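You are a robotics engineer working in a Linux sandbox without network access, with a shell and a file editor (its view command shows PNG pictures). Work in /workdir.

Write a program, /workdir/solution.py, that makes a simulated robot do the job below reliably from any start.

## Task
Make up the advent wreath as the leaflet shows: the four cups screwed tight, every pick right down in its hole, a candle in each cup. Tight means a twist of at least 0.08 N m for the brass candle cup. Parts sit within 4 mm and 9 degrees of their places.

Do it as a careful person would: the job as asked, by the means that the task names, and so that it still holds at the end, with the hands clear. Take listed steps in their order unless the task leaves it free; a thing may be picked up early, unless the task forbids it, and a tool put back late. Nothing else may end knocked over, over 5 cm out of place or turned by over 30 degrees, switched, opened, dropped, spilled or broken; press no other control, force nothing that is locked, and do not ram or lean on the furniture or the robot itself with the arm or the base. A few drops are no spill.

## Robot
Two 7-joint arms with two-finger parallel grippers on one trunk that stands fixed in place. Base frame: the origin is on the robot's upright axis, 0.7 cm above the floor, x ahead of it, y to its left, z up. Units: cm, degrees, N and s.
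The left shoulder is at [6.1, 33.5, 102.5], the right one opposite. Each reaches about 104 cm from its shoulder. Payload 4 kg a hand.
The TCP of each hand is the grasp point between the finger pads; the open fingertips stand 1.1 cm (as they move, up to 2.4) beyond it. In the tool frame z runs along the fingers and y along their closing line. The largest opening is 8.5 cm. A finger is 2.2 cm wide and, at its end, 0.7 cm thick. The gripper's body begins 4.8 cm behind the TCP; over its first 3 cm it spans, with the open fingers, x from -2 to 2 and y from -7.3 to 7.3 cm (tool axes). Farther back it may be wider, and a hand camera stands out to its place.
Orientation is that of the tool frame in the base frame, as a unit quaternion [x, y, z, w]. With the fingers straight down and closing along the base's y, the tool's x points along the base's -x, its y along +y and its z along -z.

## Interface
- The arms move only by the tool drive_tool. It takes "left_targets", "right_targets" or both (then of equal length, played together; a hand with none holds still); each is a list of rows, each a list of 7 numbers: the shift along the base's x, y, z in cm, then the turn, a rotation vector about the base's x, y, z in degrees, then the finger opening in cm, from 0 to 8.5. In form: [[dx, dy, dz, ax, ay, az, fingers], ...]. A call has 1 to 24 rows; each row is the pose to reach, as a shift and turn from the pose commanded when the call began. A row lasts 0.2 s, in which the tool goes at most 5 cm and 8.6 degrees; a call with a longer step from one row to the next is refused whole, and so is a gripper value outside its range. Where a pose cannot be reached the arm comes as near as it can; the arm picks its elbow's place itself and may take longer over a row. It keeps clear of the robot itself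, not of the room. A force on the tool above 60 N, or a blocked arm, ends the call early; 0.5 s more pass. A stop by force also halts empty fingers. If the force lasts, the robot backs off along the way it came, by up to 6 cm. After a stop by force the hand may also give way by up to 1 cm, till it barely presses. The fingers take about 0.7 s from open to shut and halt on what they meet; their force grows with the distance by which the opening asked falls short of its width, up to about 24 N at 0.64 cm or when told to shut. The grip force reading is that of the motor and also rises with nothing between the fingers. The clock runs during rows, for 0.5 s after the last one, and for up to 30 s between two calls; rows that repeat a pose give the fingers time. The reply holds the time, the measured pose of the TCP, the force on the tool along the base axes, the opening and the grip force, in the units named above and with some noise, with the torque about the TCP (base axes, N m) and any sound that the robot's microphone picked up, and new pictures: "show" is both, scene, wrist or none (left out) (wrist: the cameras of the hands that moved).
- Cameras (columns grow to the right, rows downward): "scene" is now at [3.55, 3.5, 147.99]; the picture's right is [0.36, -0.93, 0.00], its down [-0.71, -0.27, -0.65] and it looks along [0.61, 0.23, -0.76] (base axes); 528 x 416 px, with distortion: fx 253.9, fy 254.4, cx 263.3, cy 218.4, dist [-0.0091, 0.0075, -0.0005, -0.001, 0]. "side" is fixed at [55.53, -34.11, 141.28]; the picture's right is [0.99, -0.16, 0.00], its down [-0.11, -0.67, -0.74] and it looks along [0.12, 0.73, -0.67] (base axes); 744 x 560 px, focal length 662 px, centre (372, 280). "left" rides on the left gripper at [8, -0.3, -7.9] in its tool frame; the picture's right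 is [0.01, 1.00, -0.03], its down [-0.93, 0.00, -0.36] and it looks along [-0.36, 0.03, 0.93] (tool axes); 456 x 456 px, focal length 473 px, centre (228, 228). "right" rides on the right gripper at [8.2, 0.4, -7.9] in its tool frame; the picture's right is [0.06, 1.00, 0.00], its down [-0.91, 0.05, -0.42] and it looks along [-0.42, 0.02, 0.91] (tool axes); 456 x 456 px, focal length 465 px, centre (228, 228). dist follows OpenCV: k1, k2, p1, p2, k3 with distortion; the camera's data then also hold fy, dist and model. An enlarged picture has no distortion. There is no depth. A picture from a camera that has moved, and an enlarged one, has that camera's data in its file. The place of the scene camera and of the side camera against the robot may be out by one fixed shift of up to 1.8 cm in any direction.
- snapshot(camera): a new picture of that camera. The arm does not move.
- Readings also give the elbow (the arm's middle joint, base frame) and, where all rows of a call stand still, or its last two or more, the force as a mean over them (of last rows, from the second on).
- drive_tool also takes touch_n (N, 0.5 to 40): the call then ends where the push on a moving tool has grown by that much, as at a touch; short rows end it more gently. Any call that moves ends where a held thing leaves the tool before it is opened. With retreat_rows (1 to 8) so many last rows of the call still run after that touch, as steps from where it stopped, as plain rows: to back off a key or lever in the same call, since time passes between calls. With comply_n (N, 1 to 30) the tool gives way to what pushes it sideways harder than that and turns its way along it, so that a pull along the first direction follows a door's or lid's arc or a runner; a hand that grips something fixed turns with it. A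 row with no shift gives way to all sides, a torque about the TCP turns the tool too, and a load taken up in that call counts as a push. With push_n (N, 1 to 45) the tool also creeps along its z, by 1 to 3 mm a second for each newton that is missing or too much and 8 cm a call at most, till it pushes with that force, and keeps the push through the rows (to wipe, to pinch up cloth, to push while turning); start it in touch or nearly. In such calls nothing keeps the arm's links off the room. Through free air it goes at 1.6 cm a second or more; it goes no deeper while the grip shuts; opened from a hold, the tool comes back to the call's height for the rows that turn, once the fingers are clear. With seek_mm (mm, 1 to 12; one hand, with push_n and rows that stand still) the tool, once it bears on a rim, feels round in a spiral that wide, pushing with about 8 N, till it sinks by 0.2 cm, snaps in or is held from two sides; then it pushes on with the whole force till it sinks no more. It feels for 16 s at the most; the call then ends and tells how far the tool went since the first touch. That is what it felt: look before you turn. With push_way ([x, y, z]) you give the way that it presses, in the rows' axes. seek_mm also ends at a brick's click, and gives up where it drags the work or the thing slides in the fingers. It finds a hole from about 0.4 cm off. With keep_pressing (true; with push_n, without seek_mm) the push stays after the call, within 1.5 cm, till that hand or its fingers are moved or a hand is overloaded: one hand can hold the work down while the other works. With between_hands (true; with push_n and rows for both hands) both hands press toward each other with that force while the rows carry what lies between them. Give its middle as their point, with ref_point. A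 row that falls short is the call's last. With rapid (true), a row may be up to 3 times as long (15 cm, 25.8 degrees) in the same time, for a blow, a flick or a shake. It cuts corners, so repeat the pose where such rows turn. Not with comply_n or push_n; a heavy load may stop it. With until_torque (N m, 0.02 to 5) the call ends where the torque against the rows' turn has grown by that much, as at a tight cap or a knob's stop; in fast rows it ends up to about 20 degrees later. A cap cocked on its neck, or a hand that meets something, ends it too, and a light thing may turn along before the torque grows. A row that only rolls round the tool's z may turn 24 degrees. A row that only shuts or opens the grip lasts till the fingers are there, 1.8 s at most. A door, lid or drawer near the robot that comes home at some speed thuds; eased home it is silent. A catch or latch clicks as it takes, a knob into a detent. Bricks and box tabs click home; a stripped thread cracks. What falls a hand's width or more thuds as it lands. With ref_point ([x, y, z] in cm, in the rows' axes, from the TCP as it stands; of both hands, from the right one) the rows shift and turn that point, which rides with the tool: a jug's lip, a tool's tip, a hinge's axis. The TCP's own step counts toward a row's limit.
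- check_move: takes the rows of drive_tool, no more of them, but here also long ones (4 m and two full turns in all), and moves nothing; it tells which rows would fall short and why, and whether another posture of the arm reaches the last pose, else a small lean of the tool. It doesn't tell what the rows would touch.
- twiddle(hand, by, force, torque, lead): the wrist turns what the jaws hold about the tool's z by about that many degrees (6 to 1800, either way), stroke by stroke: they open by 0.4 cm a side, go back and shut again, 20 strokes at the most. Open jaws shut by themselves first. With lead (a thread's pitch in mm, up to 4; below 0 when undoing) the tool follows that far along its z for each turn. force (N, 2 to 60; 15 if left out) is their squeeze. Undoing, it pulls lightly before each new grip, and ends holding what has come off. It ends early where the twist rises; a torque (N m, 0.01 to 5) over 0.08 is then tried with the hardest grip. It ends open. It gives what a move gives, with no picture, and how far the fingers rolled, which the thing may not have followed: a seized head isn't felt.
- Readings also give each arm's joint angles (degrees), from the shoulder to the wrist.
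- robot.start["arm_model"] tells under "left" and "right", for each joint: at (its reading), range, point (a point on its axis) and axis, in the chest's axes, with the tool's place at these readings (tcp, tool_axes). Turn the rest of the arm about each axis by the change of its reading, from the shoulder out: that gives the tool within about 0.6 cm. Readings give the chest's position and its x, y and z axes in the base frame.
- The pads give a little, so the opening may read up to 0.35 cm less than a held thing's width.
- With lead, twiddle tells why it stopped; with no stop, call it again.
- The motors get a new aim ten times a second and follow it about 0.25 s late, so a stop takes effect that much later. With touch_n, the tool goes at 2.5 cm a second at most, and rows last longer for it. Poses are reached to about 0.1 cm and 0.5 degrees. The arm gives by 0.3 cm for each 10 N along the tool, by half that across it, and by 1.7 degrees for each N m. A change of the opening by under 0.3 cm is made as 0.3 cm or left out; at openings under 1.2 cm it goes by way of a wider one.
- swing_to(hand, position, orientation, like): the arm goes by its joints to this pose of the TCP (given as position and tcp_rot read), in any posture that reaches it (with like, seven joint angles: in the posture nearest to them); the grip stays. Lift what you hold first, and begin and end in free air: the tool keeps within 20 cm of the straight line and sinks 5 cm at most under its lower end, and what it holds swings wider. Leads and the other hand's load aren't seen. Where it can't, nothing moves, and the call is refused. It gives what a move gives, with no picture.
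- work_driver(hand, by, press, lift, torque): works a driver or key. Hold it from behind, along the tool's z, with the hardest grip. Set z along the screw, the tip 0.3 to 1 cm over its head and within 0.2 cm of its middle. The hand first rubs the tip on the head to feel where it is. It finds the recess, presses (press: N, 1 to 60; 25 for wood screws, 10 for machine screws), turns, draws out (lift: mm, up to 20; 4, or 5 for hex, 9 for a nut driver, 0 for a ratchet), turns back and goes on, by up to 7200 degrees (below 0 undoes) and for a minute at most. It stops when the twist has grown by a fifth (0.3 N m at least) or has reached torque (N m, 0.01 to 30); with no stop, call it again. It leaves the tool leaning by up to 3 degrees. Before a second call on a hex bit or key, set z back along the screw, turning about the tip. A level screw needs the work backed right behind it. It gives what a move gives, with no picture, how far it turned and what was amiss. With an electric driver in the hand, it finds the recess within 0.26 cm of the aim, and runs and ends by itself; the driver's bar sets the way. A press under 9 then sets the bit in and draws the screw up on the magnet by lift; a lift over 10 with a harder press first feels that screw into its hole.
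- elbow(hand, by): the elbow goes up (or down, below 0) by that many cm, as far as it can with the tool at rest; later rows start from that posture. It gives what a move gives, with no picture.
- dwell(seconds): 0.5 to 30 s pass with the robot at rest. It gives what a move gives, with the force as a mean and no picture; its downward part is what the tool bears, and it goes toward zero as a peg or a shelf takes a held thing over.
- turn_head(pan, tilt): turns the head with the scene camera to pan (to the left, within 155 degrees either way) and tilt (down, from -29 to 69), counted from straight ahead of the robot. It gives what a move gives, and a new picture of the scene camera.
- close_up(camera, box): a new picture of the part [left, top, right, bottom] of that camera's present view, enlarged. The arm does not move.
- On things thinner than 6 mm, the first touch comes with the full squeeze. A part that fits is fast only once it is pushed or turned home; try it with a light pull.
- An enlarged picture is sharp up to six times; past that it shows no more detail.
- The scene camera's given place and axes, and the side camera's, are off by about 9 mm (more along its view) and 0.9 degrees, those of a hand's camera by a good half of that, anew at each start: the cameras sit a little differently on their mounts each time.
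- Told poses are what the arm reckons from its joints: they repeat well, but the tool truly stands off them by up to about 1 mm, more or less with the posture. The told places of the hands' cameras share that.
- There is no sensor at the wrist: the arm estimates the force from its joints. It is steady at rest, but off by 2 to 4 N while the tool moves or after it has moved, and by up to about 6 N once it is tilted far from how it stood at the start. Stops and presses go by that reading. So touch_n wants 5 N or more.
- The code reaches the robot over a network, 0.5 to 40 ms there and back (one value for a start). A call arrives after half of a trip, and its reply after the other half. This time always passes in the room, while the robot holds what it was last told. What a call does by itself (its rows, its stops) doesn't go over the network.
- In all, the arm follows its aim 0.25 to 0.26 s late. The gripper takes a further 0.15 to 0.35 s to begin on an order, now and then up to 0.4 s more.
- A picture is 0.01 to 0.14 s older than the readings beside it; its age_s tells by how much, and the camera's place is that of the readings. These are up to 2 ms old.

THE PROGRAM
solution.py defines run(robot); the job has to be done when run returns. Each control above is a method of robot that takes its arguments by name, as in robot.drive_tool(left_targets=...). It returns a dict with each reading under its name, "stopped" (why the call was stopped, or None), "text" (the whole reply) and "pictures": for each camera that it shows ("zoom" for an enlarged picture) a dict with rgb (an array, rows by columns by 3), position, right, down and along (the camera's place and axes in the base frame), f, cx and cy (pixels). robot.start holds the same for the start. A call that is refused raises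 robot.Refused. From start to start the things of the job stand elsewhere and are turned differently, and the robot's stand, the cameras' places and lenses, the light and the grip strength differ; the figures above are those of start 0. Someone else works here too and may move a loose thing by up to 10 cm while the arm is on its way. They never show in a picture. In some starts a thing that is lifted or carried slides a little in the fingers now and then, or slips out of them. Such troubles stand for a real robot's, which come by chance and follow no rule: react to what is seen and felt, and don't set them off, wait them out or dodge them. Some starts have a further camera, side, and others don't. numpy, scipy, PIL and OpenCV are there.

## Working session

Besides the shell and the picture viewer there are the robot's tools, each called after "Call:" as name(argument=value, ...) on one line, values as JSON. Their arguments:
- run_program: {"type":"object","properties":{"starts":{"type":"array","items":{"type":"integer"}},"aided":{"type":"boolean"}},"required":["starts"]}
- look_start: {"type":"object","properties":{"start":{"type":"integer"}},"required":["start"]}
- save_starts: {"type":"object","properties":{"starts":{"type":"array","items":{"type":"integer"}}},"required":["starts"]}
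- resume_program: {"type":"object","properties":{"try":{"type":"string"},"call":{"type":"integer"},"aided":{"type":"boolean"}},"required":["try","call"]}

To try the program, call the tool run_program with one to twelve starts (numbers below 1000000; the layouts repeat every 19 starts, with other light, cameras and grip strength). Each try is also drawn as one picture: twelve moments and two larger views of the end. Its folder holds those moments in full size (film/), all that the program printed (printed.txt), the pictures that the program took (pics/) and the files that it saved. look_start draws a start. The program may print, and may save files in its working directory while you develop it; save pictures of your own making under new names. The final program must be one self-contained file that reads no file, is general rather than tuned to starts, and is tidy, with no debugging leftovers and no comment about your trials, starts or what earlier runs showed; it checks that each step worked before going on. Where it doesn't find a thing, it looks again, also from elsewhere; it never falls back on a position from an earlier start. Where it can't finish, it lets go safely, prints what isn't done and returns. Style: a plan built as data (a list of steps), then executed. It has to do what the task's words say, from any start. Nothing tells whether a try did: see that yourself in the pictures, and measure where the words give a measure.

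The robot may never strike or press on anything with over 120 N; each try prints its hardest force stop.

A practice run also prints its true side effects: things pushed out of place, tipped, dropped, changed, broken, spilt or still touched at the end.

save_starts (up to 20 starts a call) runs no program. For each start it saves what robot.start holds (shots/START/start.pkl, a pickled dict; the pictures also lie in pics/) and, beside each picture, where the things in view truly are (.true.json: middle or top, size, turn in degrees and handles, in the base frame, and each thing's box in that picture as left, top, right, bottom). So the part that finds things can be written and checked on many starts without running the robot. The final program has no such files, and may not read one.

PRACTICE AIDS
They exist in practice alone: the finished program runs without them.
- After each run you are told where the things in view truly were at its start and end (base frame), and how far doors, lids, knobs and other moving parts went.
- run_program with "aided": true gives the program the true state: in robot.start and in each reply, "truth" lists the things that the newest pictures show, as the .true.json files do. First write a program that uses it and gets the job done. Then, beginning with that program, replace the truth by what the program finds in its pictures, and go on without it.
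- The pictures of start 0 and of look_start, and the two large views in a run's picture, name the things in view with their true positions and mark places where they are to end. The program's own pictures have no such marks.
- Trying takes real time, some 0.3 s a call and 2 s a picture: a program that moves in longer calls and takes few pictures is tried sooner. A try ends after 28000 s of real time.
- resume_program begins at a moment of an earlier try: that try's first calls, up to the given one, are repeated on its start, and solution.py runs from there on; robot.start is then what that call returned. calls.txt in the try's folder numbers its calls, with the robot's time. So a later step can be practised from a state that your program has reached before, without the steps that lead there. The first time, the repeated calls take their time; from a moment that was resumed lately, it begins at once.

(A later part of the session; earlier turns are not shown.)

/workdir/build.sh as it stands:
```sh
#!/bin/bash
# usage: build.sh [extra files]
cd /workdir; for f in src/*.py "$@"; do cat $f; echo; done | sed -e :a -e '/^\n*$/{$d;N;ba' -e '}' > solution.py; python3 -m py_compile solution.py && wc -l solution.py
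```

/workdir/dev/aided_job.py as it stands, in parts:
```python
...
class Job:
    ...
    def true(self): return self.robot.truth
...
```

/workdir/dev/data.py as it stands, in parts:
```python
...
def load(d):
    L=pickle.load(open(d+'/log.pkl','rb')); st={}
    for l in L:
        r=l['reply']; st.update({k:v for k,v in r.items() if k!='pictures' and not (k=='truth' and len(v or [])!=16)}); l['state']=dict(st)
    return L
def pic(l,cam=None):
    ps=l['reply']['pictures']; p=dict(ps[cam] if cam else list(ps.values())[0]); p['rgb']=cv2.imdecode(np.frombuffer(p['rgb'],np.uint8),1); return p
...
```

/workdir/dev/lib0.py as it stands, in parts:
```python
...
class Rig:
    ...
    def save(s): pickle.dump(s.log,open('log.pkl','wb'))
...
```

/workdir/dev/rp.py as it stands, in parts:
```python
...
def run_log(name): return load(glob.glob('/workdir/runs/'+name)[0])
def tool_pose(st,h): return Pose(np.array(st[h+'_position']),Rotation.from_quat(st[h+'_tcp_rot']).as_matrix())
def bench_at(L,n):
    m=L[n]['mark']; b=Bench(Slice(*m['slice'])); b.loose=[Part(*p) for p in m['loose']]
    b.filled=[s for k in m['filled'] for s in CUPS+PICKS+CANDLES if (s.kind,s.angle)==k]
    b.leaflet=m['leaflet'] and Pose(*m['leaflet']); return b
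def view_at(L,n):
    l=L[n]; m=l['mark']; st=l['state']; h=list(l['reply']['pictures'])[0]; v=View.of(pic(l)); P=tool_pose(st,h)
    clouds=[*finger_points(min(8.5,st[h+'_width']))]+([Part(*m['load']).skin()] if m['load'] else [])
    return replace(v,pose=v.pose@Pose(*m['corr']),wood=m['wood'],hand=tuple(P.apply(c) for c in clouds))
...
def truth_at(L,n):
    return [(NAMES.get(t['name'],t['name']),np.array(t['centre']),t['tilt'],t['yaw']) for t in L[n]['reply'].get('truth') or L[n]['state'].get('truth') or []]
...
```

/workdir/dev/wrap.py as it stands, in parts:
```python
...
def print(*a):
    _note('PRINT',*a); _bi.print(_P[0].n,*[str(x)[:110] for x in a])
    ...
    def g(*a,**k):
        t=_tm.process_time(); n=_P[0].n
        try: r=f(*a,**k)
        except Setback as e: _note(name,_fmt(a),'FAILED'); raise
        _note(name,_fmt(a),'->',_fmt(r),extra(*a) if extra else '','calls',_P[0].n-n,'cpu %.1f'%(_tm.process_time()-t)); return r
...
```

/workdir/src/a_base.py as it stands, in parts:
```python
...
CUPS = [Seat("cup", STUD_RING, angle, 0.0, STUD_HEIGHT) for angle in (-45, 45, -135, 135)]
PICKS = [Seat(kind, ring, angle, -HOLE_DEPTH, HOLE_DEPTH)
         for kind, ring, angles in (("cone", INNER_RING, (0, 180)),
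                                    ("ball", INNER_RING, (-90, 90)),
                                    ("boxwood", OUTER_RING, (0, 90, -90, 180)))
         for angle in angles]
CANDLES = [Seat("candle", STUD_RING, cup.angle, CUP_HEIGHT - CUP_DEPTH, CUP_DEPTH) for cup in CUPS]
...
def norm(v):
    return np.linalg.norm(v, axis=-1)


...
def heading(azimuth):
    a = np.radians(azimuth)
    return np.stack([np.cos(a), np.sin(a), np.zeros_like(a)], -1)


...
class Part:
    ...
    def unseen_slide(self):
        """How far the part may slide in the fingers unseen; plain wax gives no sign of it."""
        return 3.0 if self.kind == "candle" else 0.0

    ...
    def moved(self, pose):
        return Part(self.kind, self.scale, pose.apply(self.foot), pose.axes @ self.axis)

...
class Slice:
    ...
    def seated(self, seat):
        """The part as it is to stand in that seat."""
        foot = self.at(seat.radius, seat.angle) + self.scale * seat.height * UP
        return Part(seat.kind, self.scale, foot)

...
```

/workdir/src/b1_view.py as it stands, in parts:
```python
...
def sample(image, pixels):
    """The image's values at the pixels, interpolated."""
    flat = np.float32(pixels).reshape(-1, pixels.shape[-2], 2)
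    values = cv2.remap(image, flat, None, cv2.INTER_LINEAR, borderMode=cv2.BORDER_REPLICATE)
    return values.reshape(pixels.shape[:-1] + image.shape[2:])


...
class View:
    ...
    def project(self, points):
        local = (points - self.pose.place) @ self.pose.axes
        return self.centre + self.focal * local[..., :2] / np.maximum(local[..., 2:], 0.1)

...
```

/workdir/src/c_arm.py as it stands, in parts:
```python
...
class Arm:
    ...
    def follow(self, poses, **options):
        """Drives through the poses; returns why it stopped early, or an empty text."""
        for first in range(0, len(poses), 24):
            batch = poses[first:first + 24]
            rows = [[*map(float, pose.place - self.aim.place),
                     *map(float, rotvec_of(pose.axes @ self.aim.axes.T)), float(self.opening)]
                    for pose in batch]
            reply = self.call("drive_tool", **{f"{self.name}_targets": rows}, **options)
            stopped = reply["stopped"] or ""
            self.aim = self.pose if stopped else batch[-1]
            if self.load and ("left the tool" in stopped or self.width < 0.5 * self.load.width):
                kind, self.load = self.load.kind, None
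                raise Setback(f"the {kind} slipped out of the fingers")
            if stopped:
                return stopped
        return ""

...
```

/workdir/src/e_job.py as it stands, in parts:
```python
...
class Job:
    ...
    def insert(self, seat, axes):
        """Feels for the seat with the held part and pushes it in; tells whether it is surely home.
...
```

```bash
cd /workdir/dev; cat > t_sunk.py <<'EOF'
from rp import *
for d in sorted(glob.glob('/workdir/runs/'+sys.argv[1])):
    L=load(d); cur=[]; out=[]
    for n,l in enumerate(L+[dict(stack=[],args={})]):
        if 'insert' in l['stack']:
            if 'touch_n' in l['args'] and l['mark']['load']: cur.append(n)
        elif cur:
            m=L[cur[0]]['mark']; h=m['arm']; ld=Part(*m['load']); b=bench_at(L,cur[0]); f0=ld.moved(tool_pose(L[cur[0]]['state'],h)).foot
            seat=min((s for s in CUPS+PICKS+CANDLES if s.kind==ld.kind),key=lambda s:norm((b.slice.seated(s).foot-f0)[:2])); g=b.slice.seated(seat)
            z=[(ld.moved(tool_pose(L[k]['state'],h)).foot-g.foot)[2] for k in cur]; rim=median_high([z[0]]+z[:-2]); e=rim-z[-1]-g.scale*seat.push
            out.append(f'{ld.kind[:3]}{len(cur)}:{e:+.2f}')
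            if abs(e)>.13: print('   ',cur[0],seat,np.round(np.array(z)-g.scale*seat.depth,2),[L[k]['reply']['stopped'] and L[k]['reply']['stopped'][:30] for k in cur])
            cur=[]
    print(d[-7:],'%.2f'%g.scale,' '.join(out))
EOF
python3 t_sunk.py '021*'
```

```text
    666 the candle at -45 degrees [ 2.79  1.12 -0.01 -0.96 -2.11] [None, None, 'stopped in row 24 (right hand)', None, 'stopped in row 14 (right hand)']
    693 the candle at 45 degrees [ 2.79  1.17  0.24 -0.67 -1.88] [None, None, 'stopped in row 20 (left hand):', None, 'stopped in row 14 (left hand):']
    719 the candle at -135 degrees [ 2.81  1.14  0.22 -0.67 -1.92] [None, None, 'stopped in row 22 (left hand):', None, None]
    745 the candle at 135 degrees [ 2.84  1.19  0.21 -0.71 -1.91] [None, None, 'stopped in row 20 (left hand):', None, 'stopped in row 13 (left hand):']
start78 1.05 cup4:-0.02 cup4:+0.06 cup4:+0.05 cup7:-0.03 con4:+0.05 con5:+0.04 bal4:+0.03 bal4:-0.00 box4:+0.02 box4:+0.05 box4:+0.03 box4:+0.02 can5:+2.81 can5:+2.57 can5:+2.63 can5:+2.65
    614 the candle at -45 degrees [ 2.85  1.26 -0.11 -0.1  -1.05 -1.99] [None, None, None, 'stopped in row 9 (left hand): ', None, 'stopped in row 13 (left hand):']
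    641 the candle at 45 degrees [ 2.82  1.2  -0.06 -0.9  -1.95] [None, None, 'stopped in row 24 (left hand):', None, 'stopped in row 13 (left hand):']
    667 the candle at -135 degrees [ 2.73  1.06 -0.12 -1.09 -2.02] [None, None, 'stopped in row 24 (left hand):', None, 'stopped in row 13 (left hand):']
    693 the candle at 135 degrees [ 2.79  1.12 -0.01 -0.87 -1.91] [None, None, 'stopped in row 22 (left hand):', None, 'stopped in row 12 (left hand):']
start80 0.95 cup4:+0.06 cup7:+0.10 cup4:-0.02 cup3:+0.03 con7:+0.02 con4:+0.02 bal4:-0.02 bal4:+0.05 box4:-0.02 box4:-0.02 box4:-0.02 box4:-0.00 can6:+1.36 can5:+2.88 can5:+2.86 can5:+2.81
    655 the candle at -45 degrees [ 2.76  1.12  0.05 -0.92 -1.8 ] [None, None, 'stopped in row 24 (left hand):', None, 'stopped in row 13 (left hand):']
    681 the candle at 45 degrees [ 2.84  1.15 -0.01 -0.28 -0.9  -1.88] [None, None, 'stopped in row 24 (left hand):', 'stopped in row 16 (left hand):', None, 'stopped in row 13 (left hand):']
    709 the candle at -135 degrees [ 2.77  1.1   0.1  -0.83 -1.76] [None, None, 'stopped in row 22 (left hand):', None, 'stopped in row 12 (left hand):']
    735 the candle at 135 degrees [ 2.8   1.44  0.6  -0.41] [None, 'stopped in row 24 (left hand):', None, 'stopped in row 12 (left hand):']
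start83 0.94 cup8:+0.08 cup6:+0.07 cup5:+0.08 cup4:+0.08 con4:-0.01 con4:-0.05 bal4:-0.03 bal4:-0.03 box3:-0.01 box8:-0.01 box4:-0.03 box3:-0.01 can5:+2.69 can6:+1.16 can5:+2.66 can4:+1.34
    177 the cup at 45 degrees [-0.08 -0.27 -0.26 -0.66 -0.66] [None, 'stopped in row 10 (left hand):', 'stopped in row 12 (left hand):', None, 'stopped in row 6 (left hand): ']
    541 the boxwood at 0 degrees [-0.18 -0.41 -1.4  -2.31] [None, 'stopped in row 12 (left hand):', None, 'stopped in row 11 (left hand):']
    643 the candle at -45 degrees [ 2.86  1.19 -0.11 -1.11 -2.02] [None, None, 'stopped in row 24 (left hand):', None, 'stopped in row 13 (left hand):']
    669 the candle at 45 degrees [ 2.84  1.24 -0.07 -0.07 -1.   -1.97] [None, None, None, 'stopped in row 9 (left hand): ', None, 'stopped in row 13 (left hand):']
    696 the candle at -135 degrees [ 2.77  1.1   0.01 -0.89 -1.93] [None, None, 'stopped in row 24 (left hand):', None, 'stopped in row 13 (left hand):']
    722 the candle at 135 degrees [ 2.84  1.14  0.02 -0.94 -1.89] [None, None, 'stopped in row 24 (left hand):', None, 'stopped in row 12 (left hand):']
start86 0.95 cup4:+0.05 cup5:+0.15 cup8:-0.03 cup5:+0.07 con4:-0.01 con4:+0.04 bal4:+0.13 bal4:+0.10 box4:+0.23 box4:-0.02 box4:-0.02 box4:-0.03 can5:+2.98 can6:+1.31 can5:+2.80 can5:+2.83
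    440 the cup at 135 degrees [-0.13 -0.27 -0.76 -0.76] [None, 'stopped in row 9 (left hand): ', None, 'stopped in row 5 (left hand): ']
    572 the ball at -90 degrees [-0.21 -0.35 -1.24 -2.51] [None, 'stopped in row 11 (right hand)', None, 'stopped in row 15 (right hand)']
    723 the candle at -45 degrees [ 2.74  1.1   0.06 -0.9  -2.09] [None, None, 'stopped in row 24 (right hand)', None, 'stopped in row 15 (right hand)']
    750 the candle at 45 degrees [ 2.84  1.08  0.02 -0.96 -2.14] [None, None, 'stopped in row 23 (left hand):', None, 'stopped in row 14 (left hand):']
    776 the candle at -135 degrees [ 2.82  1.14 -0.04 -0.03 -1.06 -2.2 ] [None, None, None, 'stopped in row 8 (left hand): ', None, 'stopped in row 15 (left hand):']
    803 the candle at 135 degrees [ 2.8   1.18 -0.06 -0.06 -1.05 -2.22] [None, None, None, 'stopped in row 8 (left hand): ', None, 'stopped in row 14 (left hand):']
start88 1.08 cup4:+0.00 cup17:-0.02 cup5:+0.03 cup4:+0.14 con4:-0.02 con4:+0.04 bal4:+0.13 bal4:-0.02 box4:-0.03 box4:-0.03 box3:+0.01 box4:+0.01 can5:+2.66 can5:+2.81 can6:+1.16 can6:+1.23
    536 the boxwood at -90 degrees [-0.14 -0.14 -1.05 -1.88] [None, 'stopped in row 6 (right hand):', None, 'stopped in row 11 (right hand)']
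    594 the candle at -45 degrees [2.88 2.71 1.8  0.83] [None, 'stopped in row 9 (right hand):', None, 'stopped in row 13 (right hand)']
    620 the candle at 45 degrees [ 2.88  1.19 -0.06 -0.98 -1.96] [None, None, 'stopped in row 24 (left hand):', None, 'stopped in row 13 (left hand):']
    646 the candle at -135 degrees [ 2.87  1.17 -0.05 -0.95 -1.94] [None, None, 'stopped in row 24 (left hand):', None, 'stopped in row 13 (left hand):']
    672 the candle at 135 degrees [ 2.87  1.21  0.02 -0.88 -1.86] [None, None, 'stopped in row 24 (left hand):', None, 'stopped in row 12 (left hand):']
start89 0.94 cup4:+0.06 cup4:+0.06 cup4:+0.06 cup5:+0.02 con4:+0.02 con5:+0.00 bal4:-0.00 bal4:+0.02 box3:-0.01 box4:-0.02 box4:-0.14 box3:+0.02 can4:+0.17 can5:+2.96 can5:+2.93 can5:+2.85
    689 the candle at -45 degrees [ 2.7   1.02  0.1  -0.86 -1.99] [None, None, 'stopped in row 21 (right hand)', None, 'stopped in row 14 (right hand)']
    716 the candle at 45 degrees [ 2.8   1.13  0.02 -0.86 -2.1 ] [None, None, 'stopped in row 24 (left hand):', None, 'stopped in row 14 (left hand):']
    742 the candle at -135 degrees [ 2.84  1.09  0.06 -0.86 -2.01] [None, None, 'stopped in row 24 (left hand):', None, 'stopped in row 14 (left hand):']
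    768 the candle at 135 degrees [ 2.82  1.11  0.02 -1.01 -2.08] [None, None, 'stopped in row 23 (left hand):', None, 'stopped in row 14 (left hand):']
start91 1.05 cup6:+0.02 cup7:+0.01 cup4:-0.02 cup4:-0.00 con7:-0.02 con5:-0.01 bal4:+0.06 bal4:-0.01 box3:-0.01 box4:-0.02 box3:-0.00 box3:+0.01 can5:+2.59 can5:+2.79 can5:+2.75 can5:+2.80
    450 the ball at -90 degrees [-0.05 -0.05 -0.05 -0.07 -0.08 -0.09 -0.97 -1.76] [None, 'stopped in row 7 (left hand): ', 'stopped in row 11 (left hand):', 'stopped in row 12 (left hand):', 'stopped in row 14 (left hand):', 'stopped in row 13 (left hand):', None, 'stopped in row 11 (left hand):']
    617 the candle at -45 degrees [ 2.82  1.19  0.05  0.06 -0.97 -1.84] [None, None, None, 'stopped in row 9 (left hand): ', None, 'stopped in row 12 (left hand):']
    644 the candle at 45 degrees [ 2.77  1.18  0.05 -0.89 -1.84] [None, None, 'stopped in row 23 (left hand):', None, 'stopped in row 13 (left hand):']
    670 the candle at -135 degrees [ 2.82  1.19 -0.05 -0.04 -1.04 -1.95] [None, None, None, 'stopped in row 6 (left hand): ', None, 'stopped in row 12 (left hand):']
    697 the candle at 135 degrees [ 2.77  1.09  0.1  -0.8  -1.81] [None, None, 'stopped in row 21 (left hand):', None, 'stopped in row 12 (left hand):']
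start92 0.95 cup4:+0.03 cup4:+0.07 cup4:+0.10 cup4:+0.03 con4:+0.01 con4:-0.02 bal8:-0.19 bal4:-0.00 box4:-0.01 box4:-0.00 box4:-0.00 box4:-0.01 can6:+1.13 can5:+2.71 can6:+1.24 can5:+2.68
    581 the candle at -45 degrees [ 2.81  1.18 -0.04 -0.04 -0.98 -1.95] [None, None, None, 'stopped in row 9 (left hand): ', None, 'stopped in row 13 (left hand):']
    608 the candle at 45 degrees [ 2.84  1.12  0.03  0.03 -0.86 -1.88] [None, None, None, 'stopped in row 8 (left hand): ', None, 'stopped in row 13 (left hand):']
    635 the candle at -135 degrees [ 2.81  1.2   0.07 -0.8  -1.88] [None, None, 'stopped in row 24 (left hand):', None, 'stopped in row 13 (left hand):']
    661 the candle at 135 degrees [ 2.82  1.16  0.01 -0.89 -1.89] [None, None, 'stopped in row 24 (left hand):', None, 'stopped in row 13 (left hand):']
start94 0.96 cup7:+0.06 cup5:+0.07 cup4:+0.07 cup5:+0.07 con4:+0.06 con3:-0.01 bal4:+0.00 bal4:-0.01 box4:+0.01 box4:-0.03 box4:-0.02 box3:+0.01 can6:+1.21 can6:+1.08 can5:+2.77 can5:+2.79
    419 the ball at 90 degrees [-0.17 -0.28 -1.15 -1.78] [None, 'stopped in row 9 (left hand): ', None, 'stopped in row 8 (left hand): ']
    577 the candle at -45 degrees [ 2.8   1.1   0.14 -0.81 -1.72] [None, None, 'stopped in row 22 (left hand):', None, 'stopped in row 12 (left hand):']
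    603 the candle at 45 degrees [ 2.85  1.28  0.13 -0.83 -1.73] [None, None, 'stopped in row 22 (left hand):', None, 'stopped in row 12 (left hand):']
    629 the candle at -135 degrees [ 2.89  1.11  0.09 -0.83 -1.76] [None, None, 'stopped in row 21 (left hand):', None, 'stopped in row 12 (left hand):']
    655 the candle at 135 degrees [ 2.78  1.18  0.1  -0.81 -1.75] [None, None, 'stopped in row 22 (left hand):', None, 'stopped in row 11 (left hand):']
start95 0.92 cup4:+0.09 cup4:+0.08 cup4:+0.09 cup4:+0.04 con4:+0.01 con3:-0.02 bal4:+0.01 bal4:-0.24 box3:-0.01 box3:-0.01 box3:+0.00 box5:+0.02 can5:+2.67 can5:+2.73 can5:+2.80 can5:+2.68
    684 the candle at -45 degrees [ 2.85  1.16  0.13 -0.77 -1.88] [None, None, 'stopped in row 23 (left hand):', None, 'stopped in row 13 (left hand):']
    710 the candle at 45 degrees [ 2.78  1.14 -0.04 -1.01 -2.05] [None, None, 'stopped in row 24 (left hand):', None, 'stopped in row 14 (left hand):']
    736 the candle at -135 degrees [ 2.78  1.18 -0.   -1.01 -2.02] [None, None, 'stopped in row 23 (left hand):', None, 'stopped in row 14 (left hand):']
    762 the candle at 135 degrees [ 2.85  1.18  0.04 -0.89 -1.98] [None, None, 'stopped in row 24 (left hand):', None, 'stopped in row 14 (left hand):']
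start96 1.01 cup5:-0.02 cup4:-0.01 cup4:-0.01 cup6:-0.03 con4:+0.04 con4:-0.00 bal4:-0.00 bal5:+0.01 box4:+0.01 box4:+0.01 box3:+0.02 box4:-0.00 can5:+2.72 can5:+2.81 can5:+2.79 can5:+2.82
    133 the cup at 45 degrees [ 0.24  0.24 -0.24 -0.4 ] [None, 'stopped in row 8 (left hand): ', None, 'stopped in row 7 (left hand): ']
    548 the candle at -45 degrees [ 2.79  1.14  0.03 -0.96 -2.11] [None, None, 'stopped in row 22 (left hand):', None, 'stopped in row 14 (left hand):']
    574 the candle at 45 degrees [ 2.81  1.09  0.13 -0.82 -1.97] [None, None, 'stopped in row 22 (left hand):', None, 'stopped in row 14 (left hand):']
    600 the candle at -135 degrees [ 2.82  1.12  0.12 -0.77 -2.01] [None, None, 'stopped in row 22 (left hand):', None, 'stopped in row 13 (left hand):']
    626 the candle at 135 degrees [ 2.84  1.15  0.06 -0.91 -2.08] [None, None, 'stopped in row 22 (left hand):', None, 'stopped in row 14 (left hand):']
start98 1.07 cup3:+0.10 cup4:+0.16 cup4:+0.09 cup3:+0.10 con4:+0.04 con4:+0.01 bal4:-0.02 bal4:+0.02 box4:+0.01 box4:-0.00 box3:+0.02 box3:-0.02 can5:+2.77 can5:+2.65 can5:+2.70 can5:+2.79
```

View /workdir/runs/021_start78/film.png

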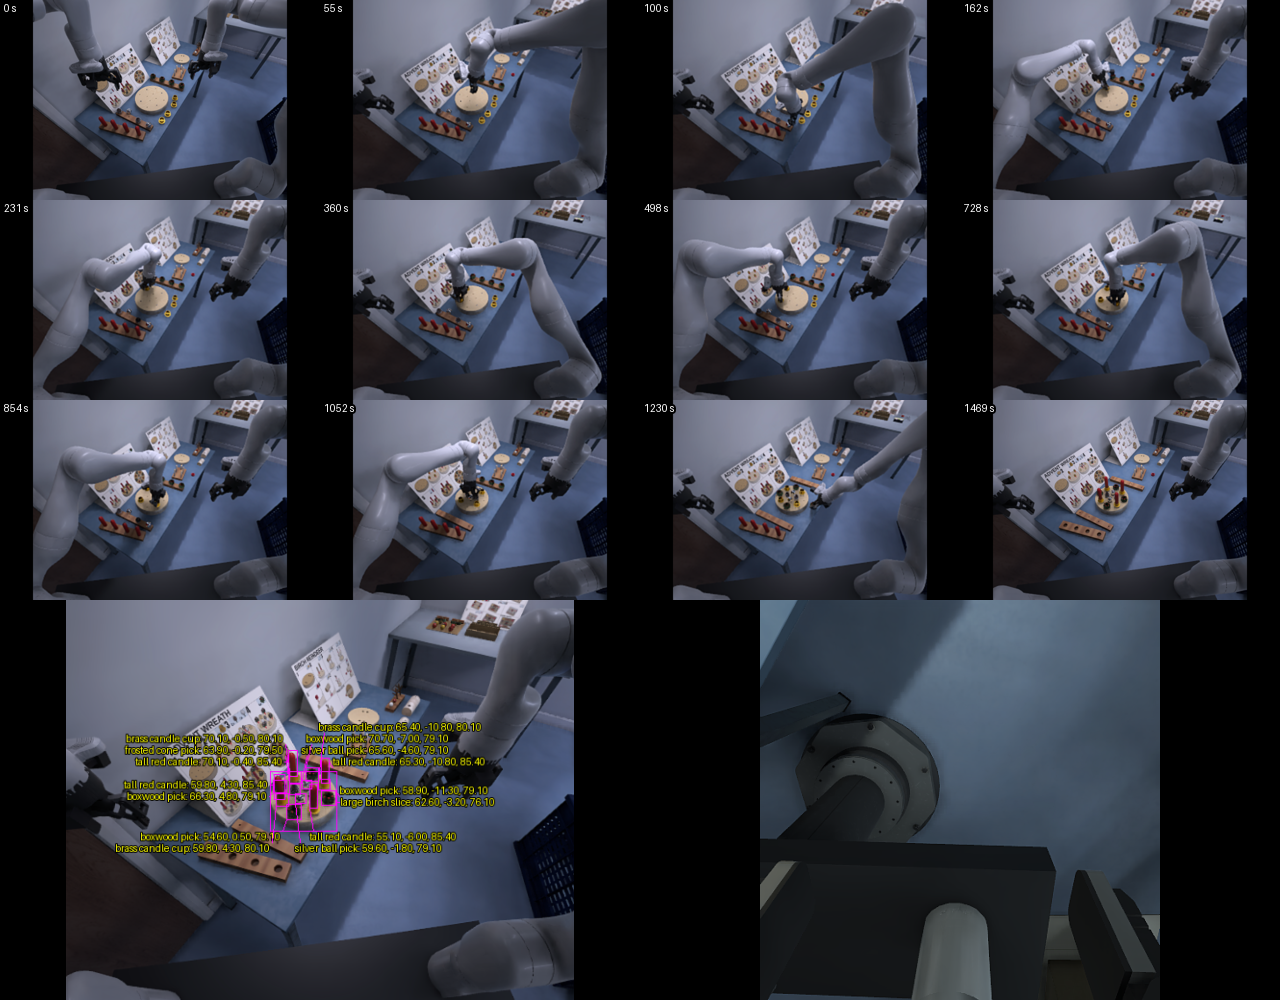

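```bash
cd /workdir/dev; cat > /tmp/t2.py <<'EOF'
import sys; sys.path.insert(0,'/workdir/dev')
from rp import *
from PIL import Image
ims=[]
for r in ('021_start83','021_start95'):
    L=run_log(r)
    ns=[n for n,l in enumerate(L) if l['name']=='snapshot' and ('gauge_slice' in l['stack'])]
    ims+= [pic(L[n])['rgb'] for n in (ns[0],ns[3])]
    n=[n for n,l in enumerate(L) if l['name']=='snapshot'][-1]; ims.append(pic(L[n])['rgb'])
ims=[cv2.resize(i,(520,520)) for i in ims]
Image.fromarray(np.vstack([np.hstack(ims[:3]),np.hstack(ims[3:])])).save('/workdir/v/sym.png')
EOF
python3 /tmp/t2.py; ls /workdir/v | grep -i -E 'leaf|sheet' | head; ls /workdir/runs/001*/pics | head -20
```

```text
ls: cannot access '/workdir/runs/001*/pics': No such file or directory
```

View /workdir/v/sym.png

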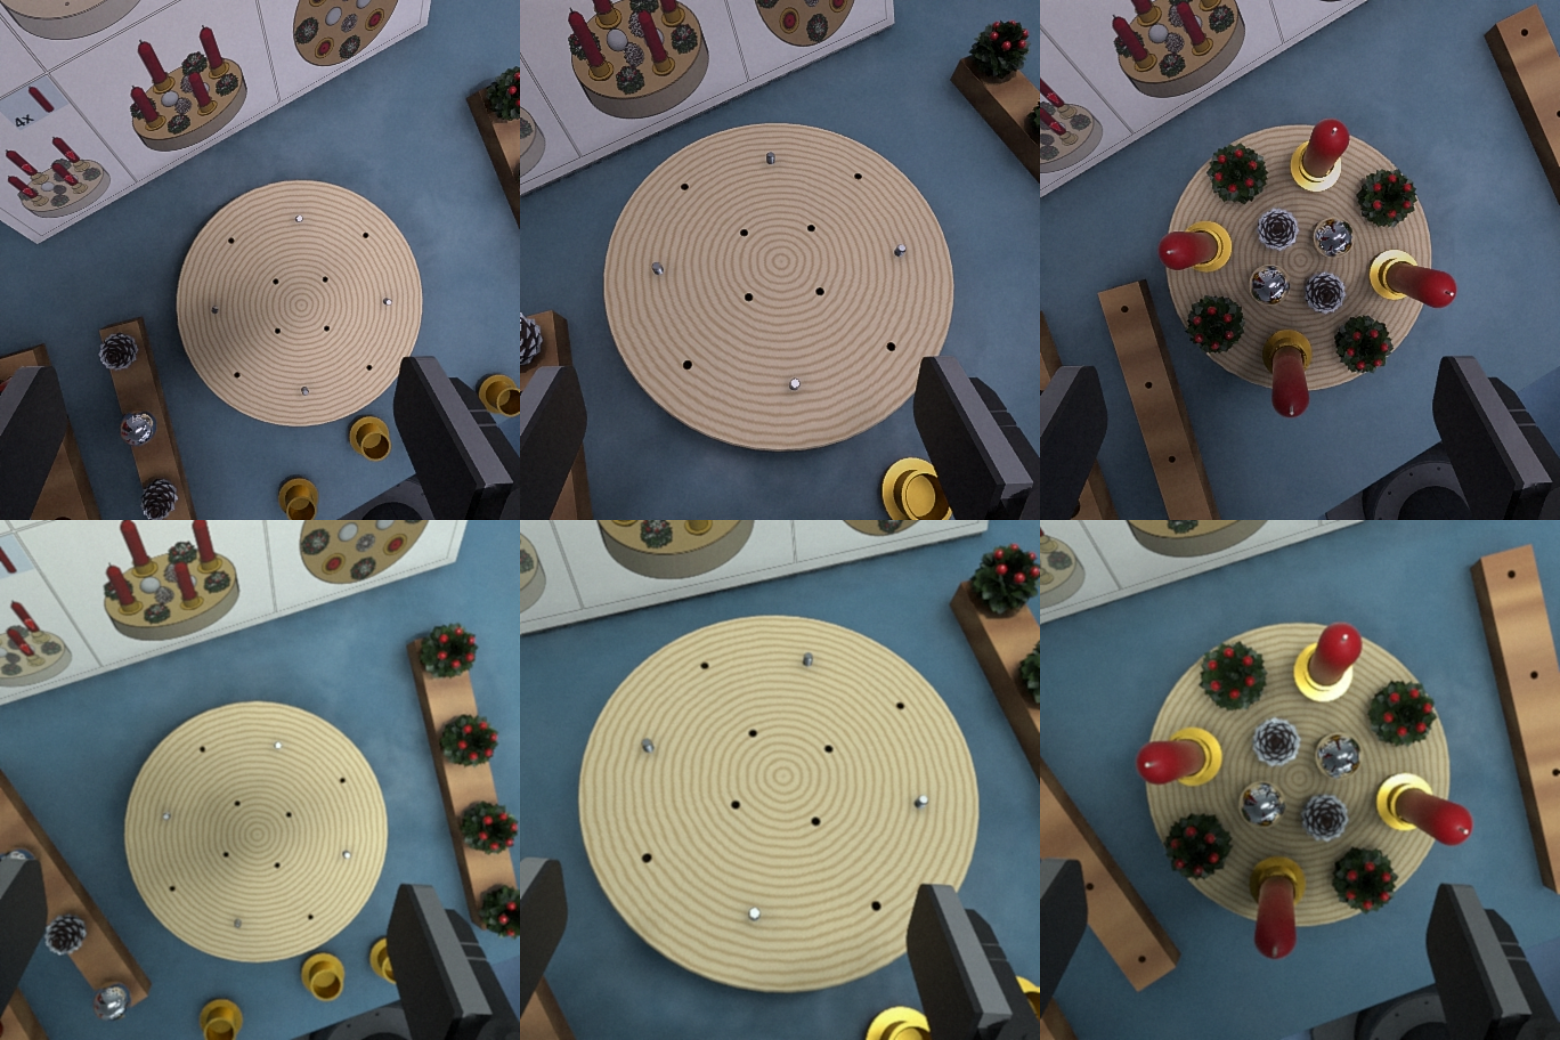

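```bash
cd /workdir; python3 - <<'EOF'
import json,glob,numpy as np
for s in range(19):
    fs=glob.glob(f'shots/{s}/pics/*scene*.true.json')
    if not fs: print(s,'none'); continue
    T=json.load(open(fs[0])); T=T if isinstance(T,list) else T.get('things',T)
    sl=[t for t in T if 'birch slice' in t['name']]
    if s==7: print(sl)
    c=[t for t in T if 'cup' in t['name']]
    if not sl or not c: print(s,'no slice'); continue
    m=np.array(sl[0]['centre']); d=m-np.mean([t['centre'] for t in c],0)
    print(s,sl[0]['yaw'],round(np.degrees(np.arctan2(d[1],d[0]))),sl[0].get('size'))
EOF
```

```text
0 -65.0 -14 [20.4, 20.4, 5.4]
1 -85.0 -12 [22.1, 22.1, 5.8]
2 -24.0 40 [23.2, 23.2, 6.1]
3 -97.0 -9 [23.4, 23.4, 6.2]
4 -67.0 4 [20.8, 20.8, 5.5]
5 -95.0 -1 [21.7, 21.7, 5.7]
6 -24.0 17 [21.6, 21.6, 5.7]
[{'name': 'large birch slice', 'centre': [72.3, 2.3, 75.8], 'size': [20.4, 20.4, 5.4], 'yaw': 24.0, 'tilt': 0, 'foot_top_z': [73.1, 78.5], 'box': [266, 178, 317, 221]}]
7 24.0 0 [20.4, 20.4, 5.4]
8 -40.0 35 [22.6, 22.6, 6.0]
9 -87.0 1 [22.7, 22.7, 6.0]
10 -71.0 4 [21.0, 21.0, 5.5]
11 -88.0 -1 [22.8, 22.8, 6.0]
12 -83.0 1 [23.8, 23.8, 6.3]
13 -98.0 -38 [20.7, 20.7, 5.4]
14 -100.0 -25 [21.3, 21.3, 5.6]
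15 -103.0 -23 [23.1, 23.1, 6.1]
16 -77.0 4 [20.9, 20.9, 5.5]
17 -25.0 31 [21.8, 21.8, 5.8]
18 -81.0 -8 [21.1, 21.1, 5.6]
```

```bash
cd /workdir/dev; cat > t_tex.py <<'EOF'
from rp import *
def tex(d):
    L=load(d); ns=[n for n,l in enumerate(L) if l['name']=='snapshot' and 'survey' in l['stack']]
    n=ns[0]; b=bench_at(L,n); v=view_at(L,n); w=b.slice
    r,a=np.meshgrid(np.arange(2,10.5,.04),np.arange(0,360,1.),indexing='ij')
    P=w.centre+w.scale*r[...,None]*heading(w.yaw+a); g=sample(np.float32(v.rgb[...,1]),v.project(P))
    g=g/cv2.GaussianBlur(g,(0,0),8)-1; g=np.clip(g,-.1,.1); g=cv2.GaussianBlur(g,(0,0),1.5); g-=g.mean(1,keepdims=True)
    y=[t for t in truth_at(L,n) if 'slice' in t[0]]
    return g/np.sqrt((g*g).sum()),w.yaw,y and y[0][3]
T={d:tex(d) for d in sorted(glob.glob('/workdir/runs/021*'))}
ref=T['/workdir/runs/021_start95'][0]
for d,(g,y,ty) in T.items(): print(d[-7:],round(y),ty,[round(max((np.roll(g,k+j,1)*ref).sum() for j in (-1,0,1)),2) for k in (0,90,180,270)])
EOF
python3 t_tex.py
```

```text
start78 66 -24.0 [np.float32(0.66), np.float32(0.16), np.float32(0.31), np.float32(0.5)]
start80 22 -67.0 [np.float32(0.84), np.float32(0.18), np.float32(0.21), np.float32(0.44)]
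start83 23 24.0 [np.float32(0.15), np.float32(0.02), np.float32(0.36), np.float32(0.83)]
start86 19 -71.0 [np.float32(0.78), np.float32(0.3), np.float32(0.28), np.float32(0.38)]
start88 7 -83.0 [np.float32(0.67), np.float32(0.33), np.float32(0.37), np.float32(0.31)]
start89 -7 -98.0 [np.float32(0.77), np.float32(0.48), np.float32(0.22), np.float32(0.16)]
start91 -12 -103.0 [np.float32(0.9), np.float32(0.11), np.float32(-0.02), np.float32(0.39)]
start92 13 -77.0 [np.float32(0.46), np.float32(0.34), np.float32(0.45), np.float32(0.2)]
start94 9 -81.0 [np.float32(0.24), np.float32(-0.13), np.float32(0.33), np.float32(0.51)]
start95 26 -65.0 [np.float32(1.0), np.float32(0.27), np.float32(0.02), np.float32(0.27)]
start96 5 -86.0 [np.float32(0.64), np.float32(0.43), np.float32(0.36), np.float32(0.22)]
start98 -7 -97.0 [np.float32(0.82), np.float32(0.25), np.float32(0.25), np.float32(0.42)]
```

```bash
cd /workdir/runs; ls -d */ | cut -d_ -f1 | uniq -c | tr '\n' ' '; echo; for r in 0*/; do n=$(grep -c -E "DROP|SLIDE" $r/notes.txt 2>/dev/null); if [ "${n:-0}" = 0 ]; then s=$(grep -E "slipped out|slid in" $r/printed.txt | sed -E 's/place: the //; s/ of the fingers//; s/ in the fingers//' | head -6 | tr '\n' ';'); [ -n "$s" ] && echo "$r $s"; fi; done; for r in 019* 020* 018*; do echo $r $(grep -E "DROP|slipped out" $r/notes.txt | awk '{print $1 ":" ($3=="DROP"? "D" $4 : "s")}' | tr '\n' ' '); done
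```

```text
      1 002       1 004       1 005       1 006       1 007       1 008       1 009       3 010      12 011       5 012       3 013      10 014       1 015      12 016       2 017       4 018       3 019       4 020      12 021 
010_start3/   SETBACK the cup slipped out stopped in row 13 (left hand): the held thing left the tool; the commanded pose is now the measured one {'name': 'brass candle cup', 'centre': [57.3, 10.9, 80.3], 'size': [4.3, 4.3, 3.4], 'yaw': -21.0, 'tilt': 2, 'foot_top_z': [78.5, 82.1]} [array([ 38.2,  45. ,  29.5,  77.2, -20.4,  63.5, -70.7]), array([-24.7,   2.5, -19.1, 109.1,   0.6,  58.4,   0.8])];
011_start10/   SETBACK the cup slipped out stopped in row 4 (left hand): the held thing left the tool; the commanded pose is now the measured one {'name': 'brass candle cup', 'centre': [56.6, 21.3, 75.9], 'size': [3.8, 3.8, 3.1], 'yaw': 25.0, 'tilt': 44, 'foot_top_z': [73.0, 78.9]} [array([  7.8,  15.9,  -7.4, 106.8,   3.1,  42.2,  -2.3]), array([-20.2,   2.5, -14.5, 109.2,   0.2,  58.3,   0.7])];
011_start14/   SETBACK the cup slipped out None {'name': 'brass candle cup', 'centre': [53.6, 2.1, 74.7], 'size': [3.9, 3.9, 3.1], 'yaw': -160.0, 'tilt': 0, 'foot_top_z': [73.2, 76.3]} [array([  2.5,   1.7,   9. , 110.1,  -0.6,  58.4,   1.7]), array([ 23.7,  50.8, -12.3,  83.8,  12.9,  46.8,  -8.8])];
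011_start9/   SETBACK the boxwood slipped out None {'name': 'boxwood pick', 'centre': [87.2, 9.3, 78.3], 'size': [4.5, 4.3, 5.7], 'yaw': 124.0, 'tilt': 3, 'foot_top_z': [75.3, 81.3]} [array([-58. ,  61. , -91.4,  94.5,  -1.1,  54.7,  71.6]), array([ -3.4,   2.4,   2.9, 109. ,  -0.6,  58.8,   1.6])];
016_start53/ 52 cup slipped out;
021_start95/ 449 boxwood has slid;
019_start67 54:Dcup 54:s 211:Dcup 211:s 798:Dboxwood 798:s
019_start69 196:Dcup 196:s 230:Dcup 230:s
019_start71 55:Dcup 55:s 158:Dcup 158:s 676:Dcone 676:s
020_start73 54:Dcup 54:s 273:Dcup 273:s 501:Dcone 501:s
020_start75 174:Dcup 174:s 345:Dcup 345:s 445:Dcone 445:s 667:Dboxwood 667:s
020_start76 54:Dcup 54:s 370:Dcup 370:s 490:Dcone 490:s 598:Dball 598:s 707:Dboxwood 707:s
020_start90 143:Dcup 143:s 162:Dcup 162:s 542:Dball 542:s 629:Dboxwood 629:s 775:Dcandle 775:s
018_start48 75:Dcup 75:s 228:Dcup 228:s
018_start50 195:Dcup 195:s 214:Dcup 214:s 554:Dcone 554:s
018_start52 55:Dcup 55:s 158:Dcup 158:s 571:Dball 571:s
018_start54 147:Dcup 147:s 255:Dcup 255:s 634:Dboxwood 634:s
```

```bash
cd /workdir && ./build.sh dev/wrap.py dev/drops.py
```

```text
1892 solution.py
```

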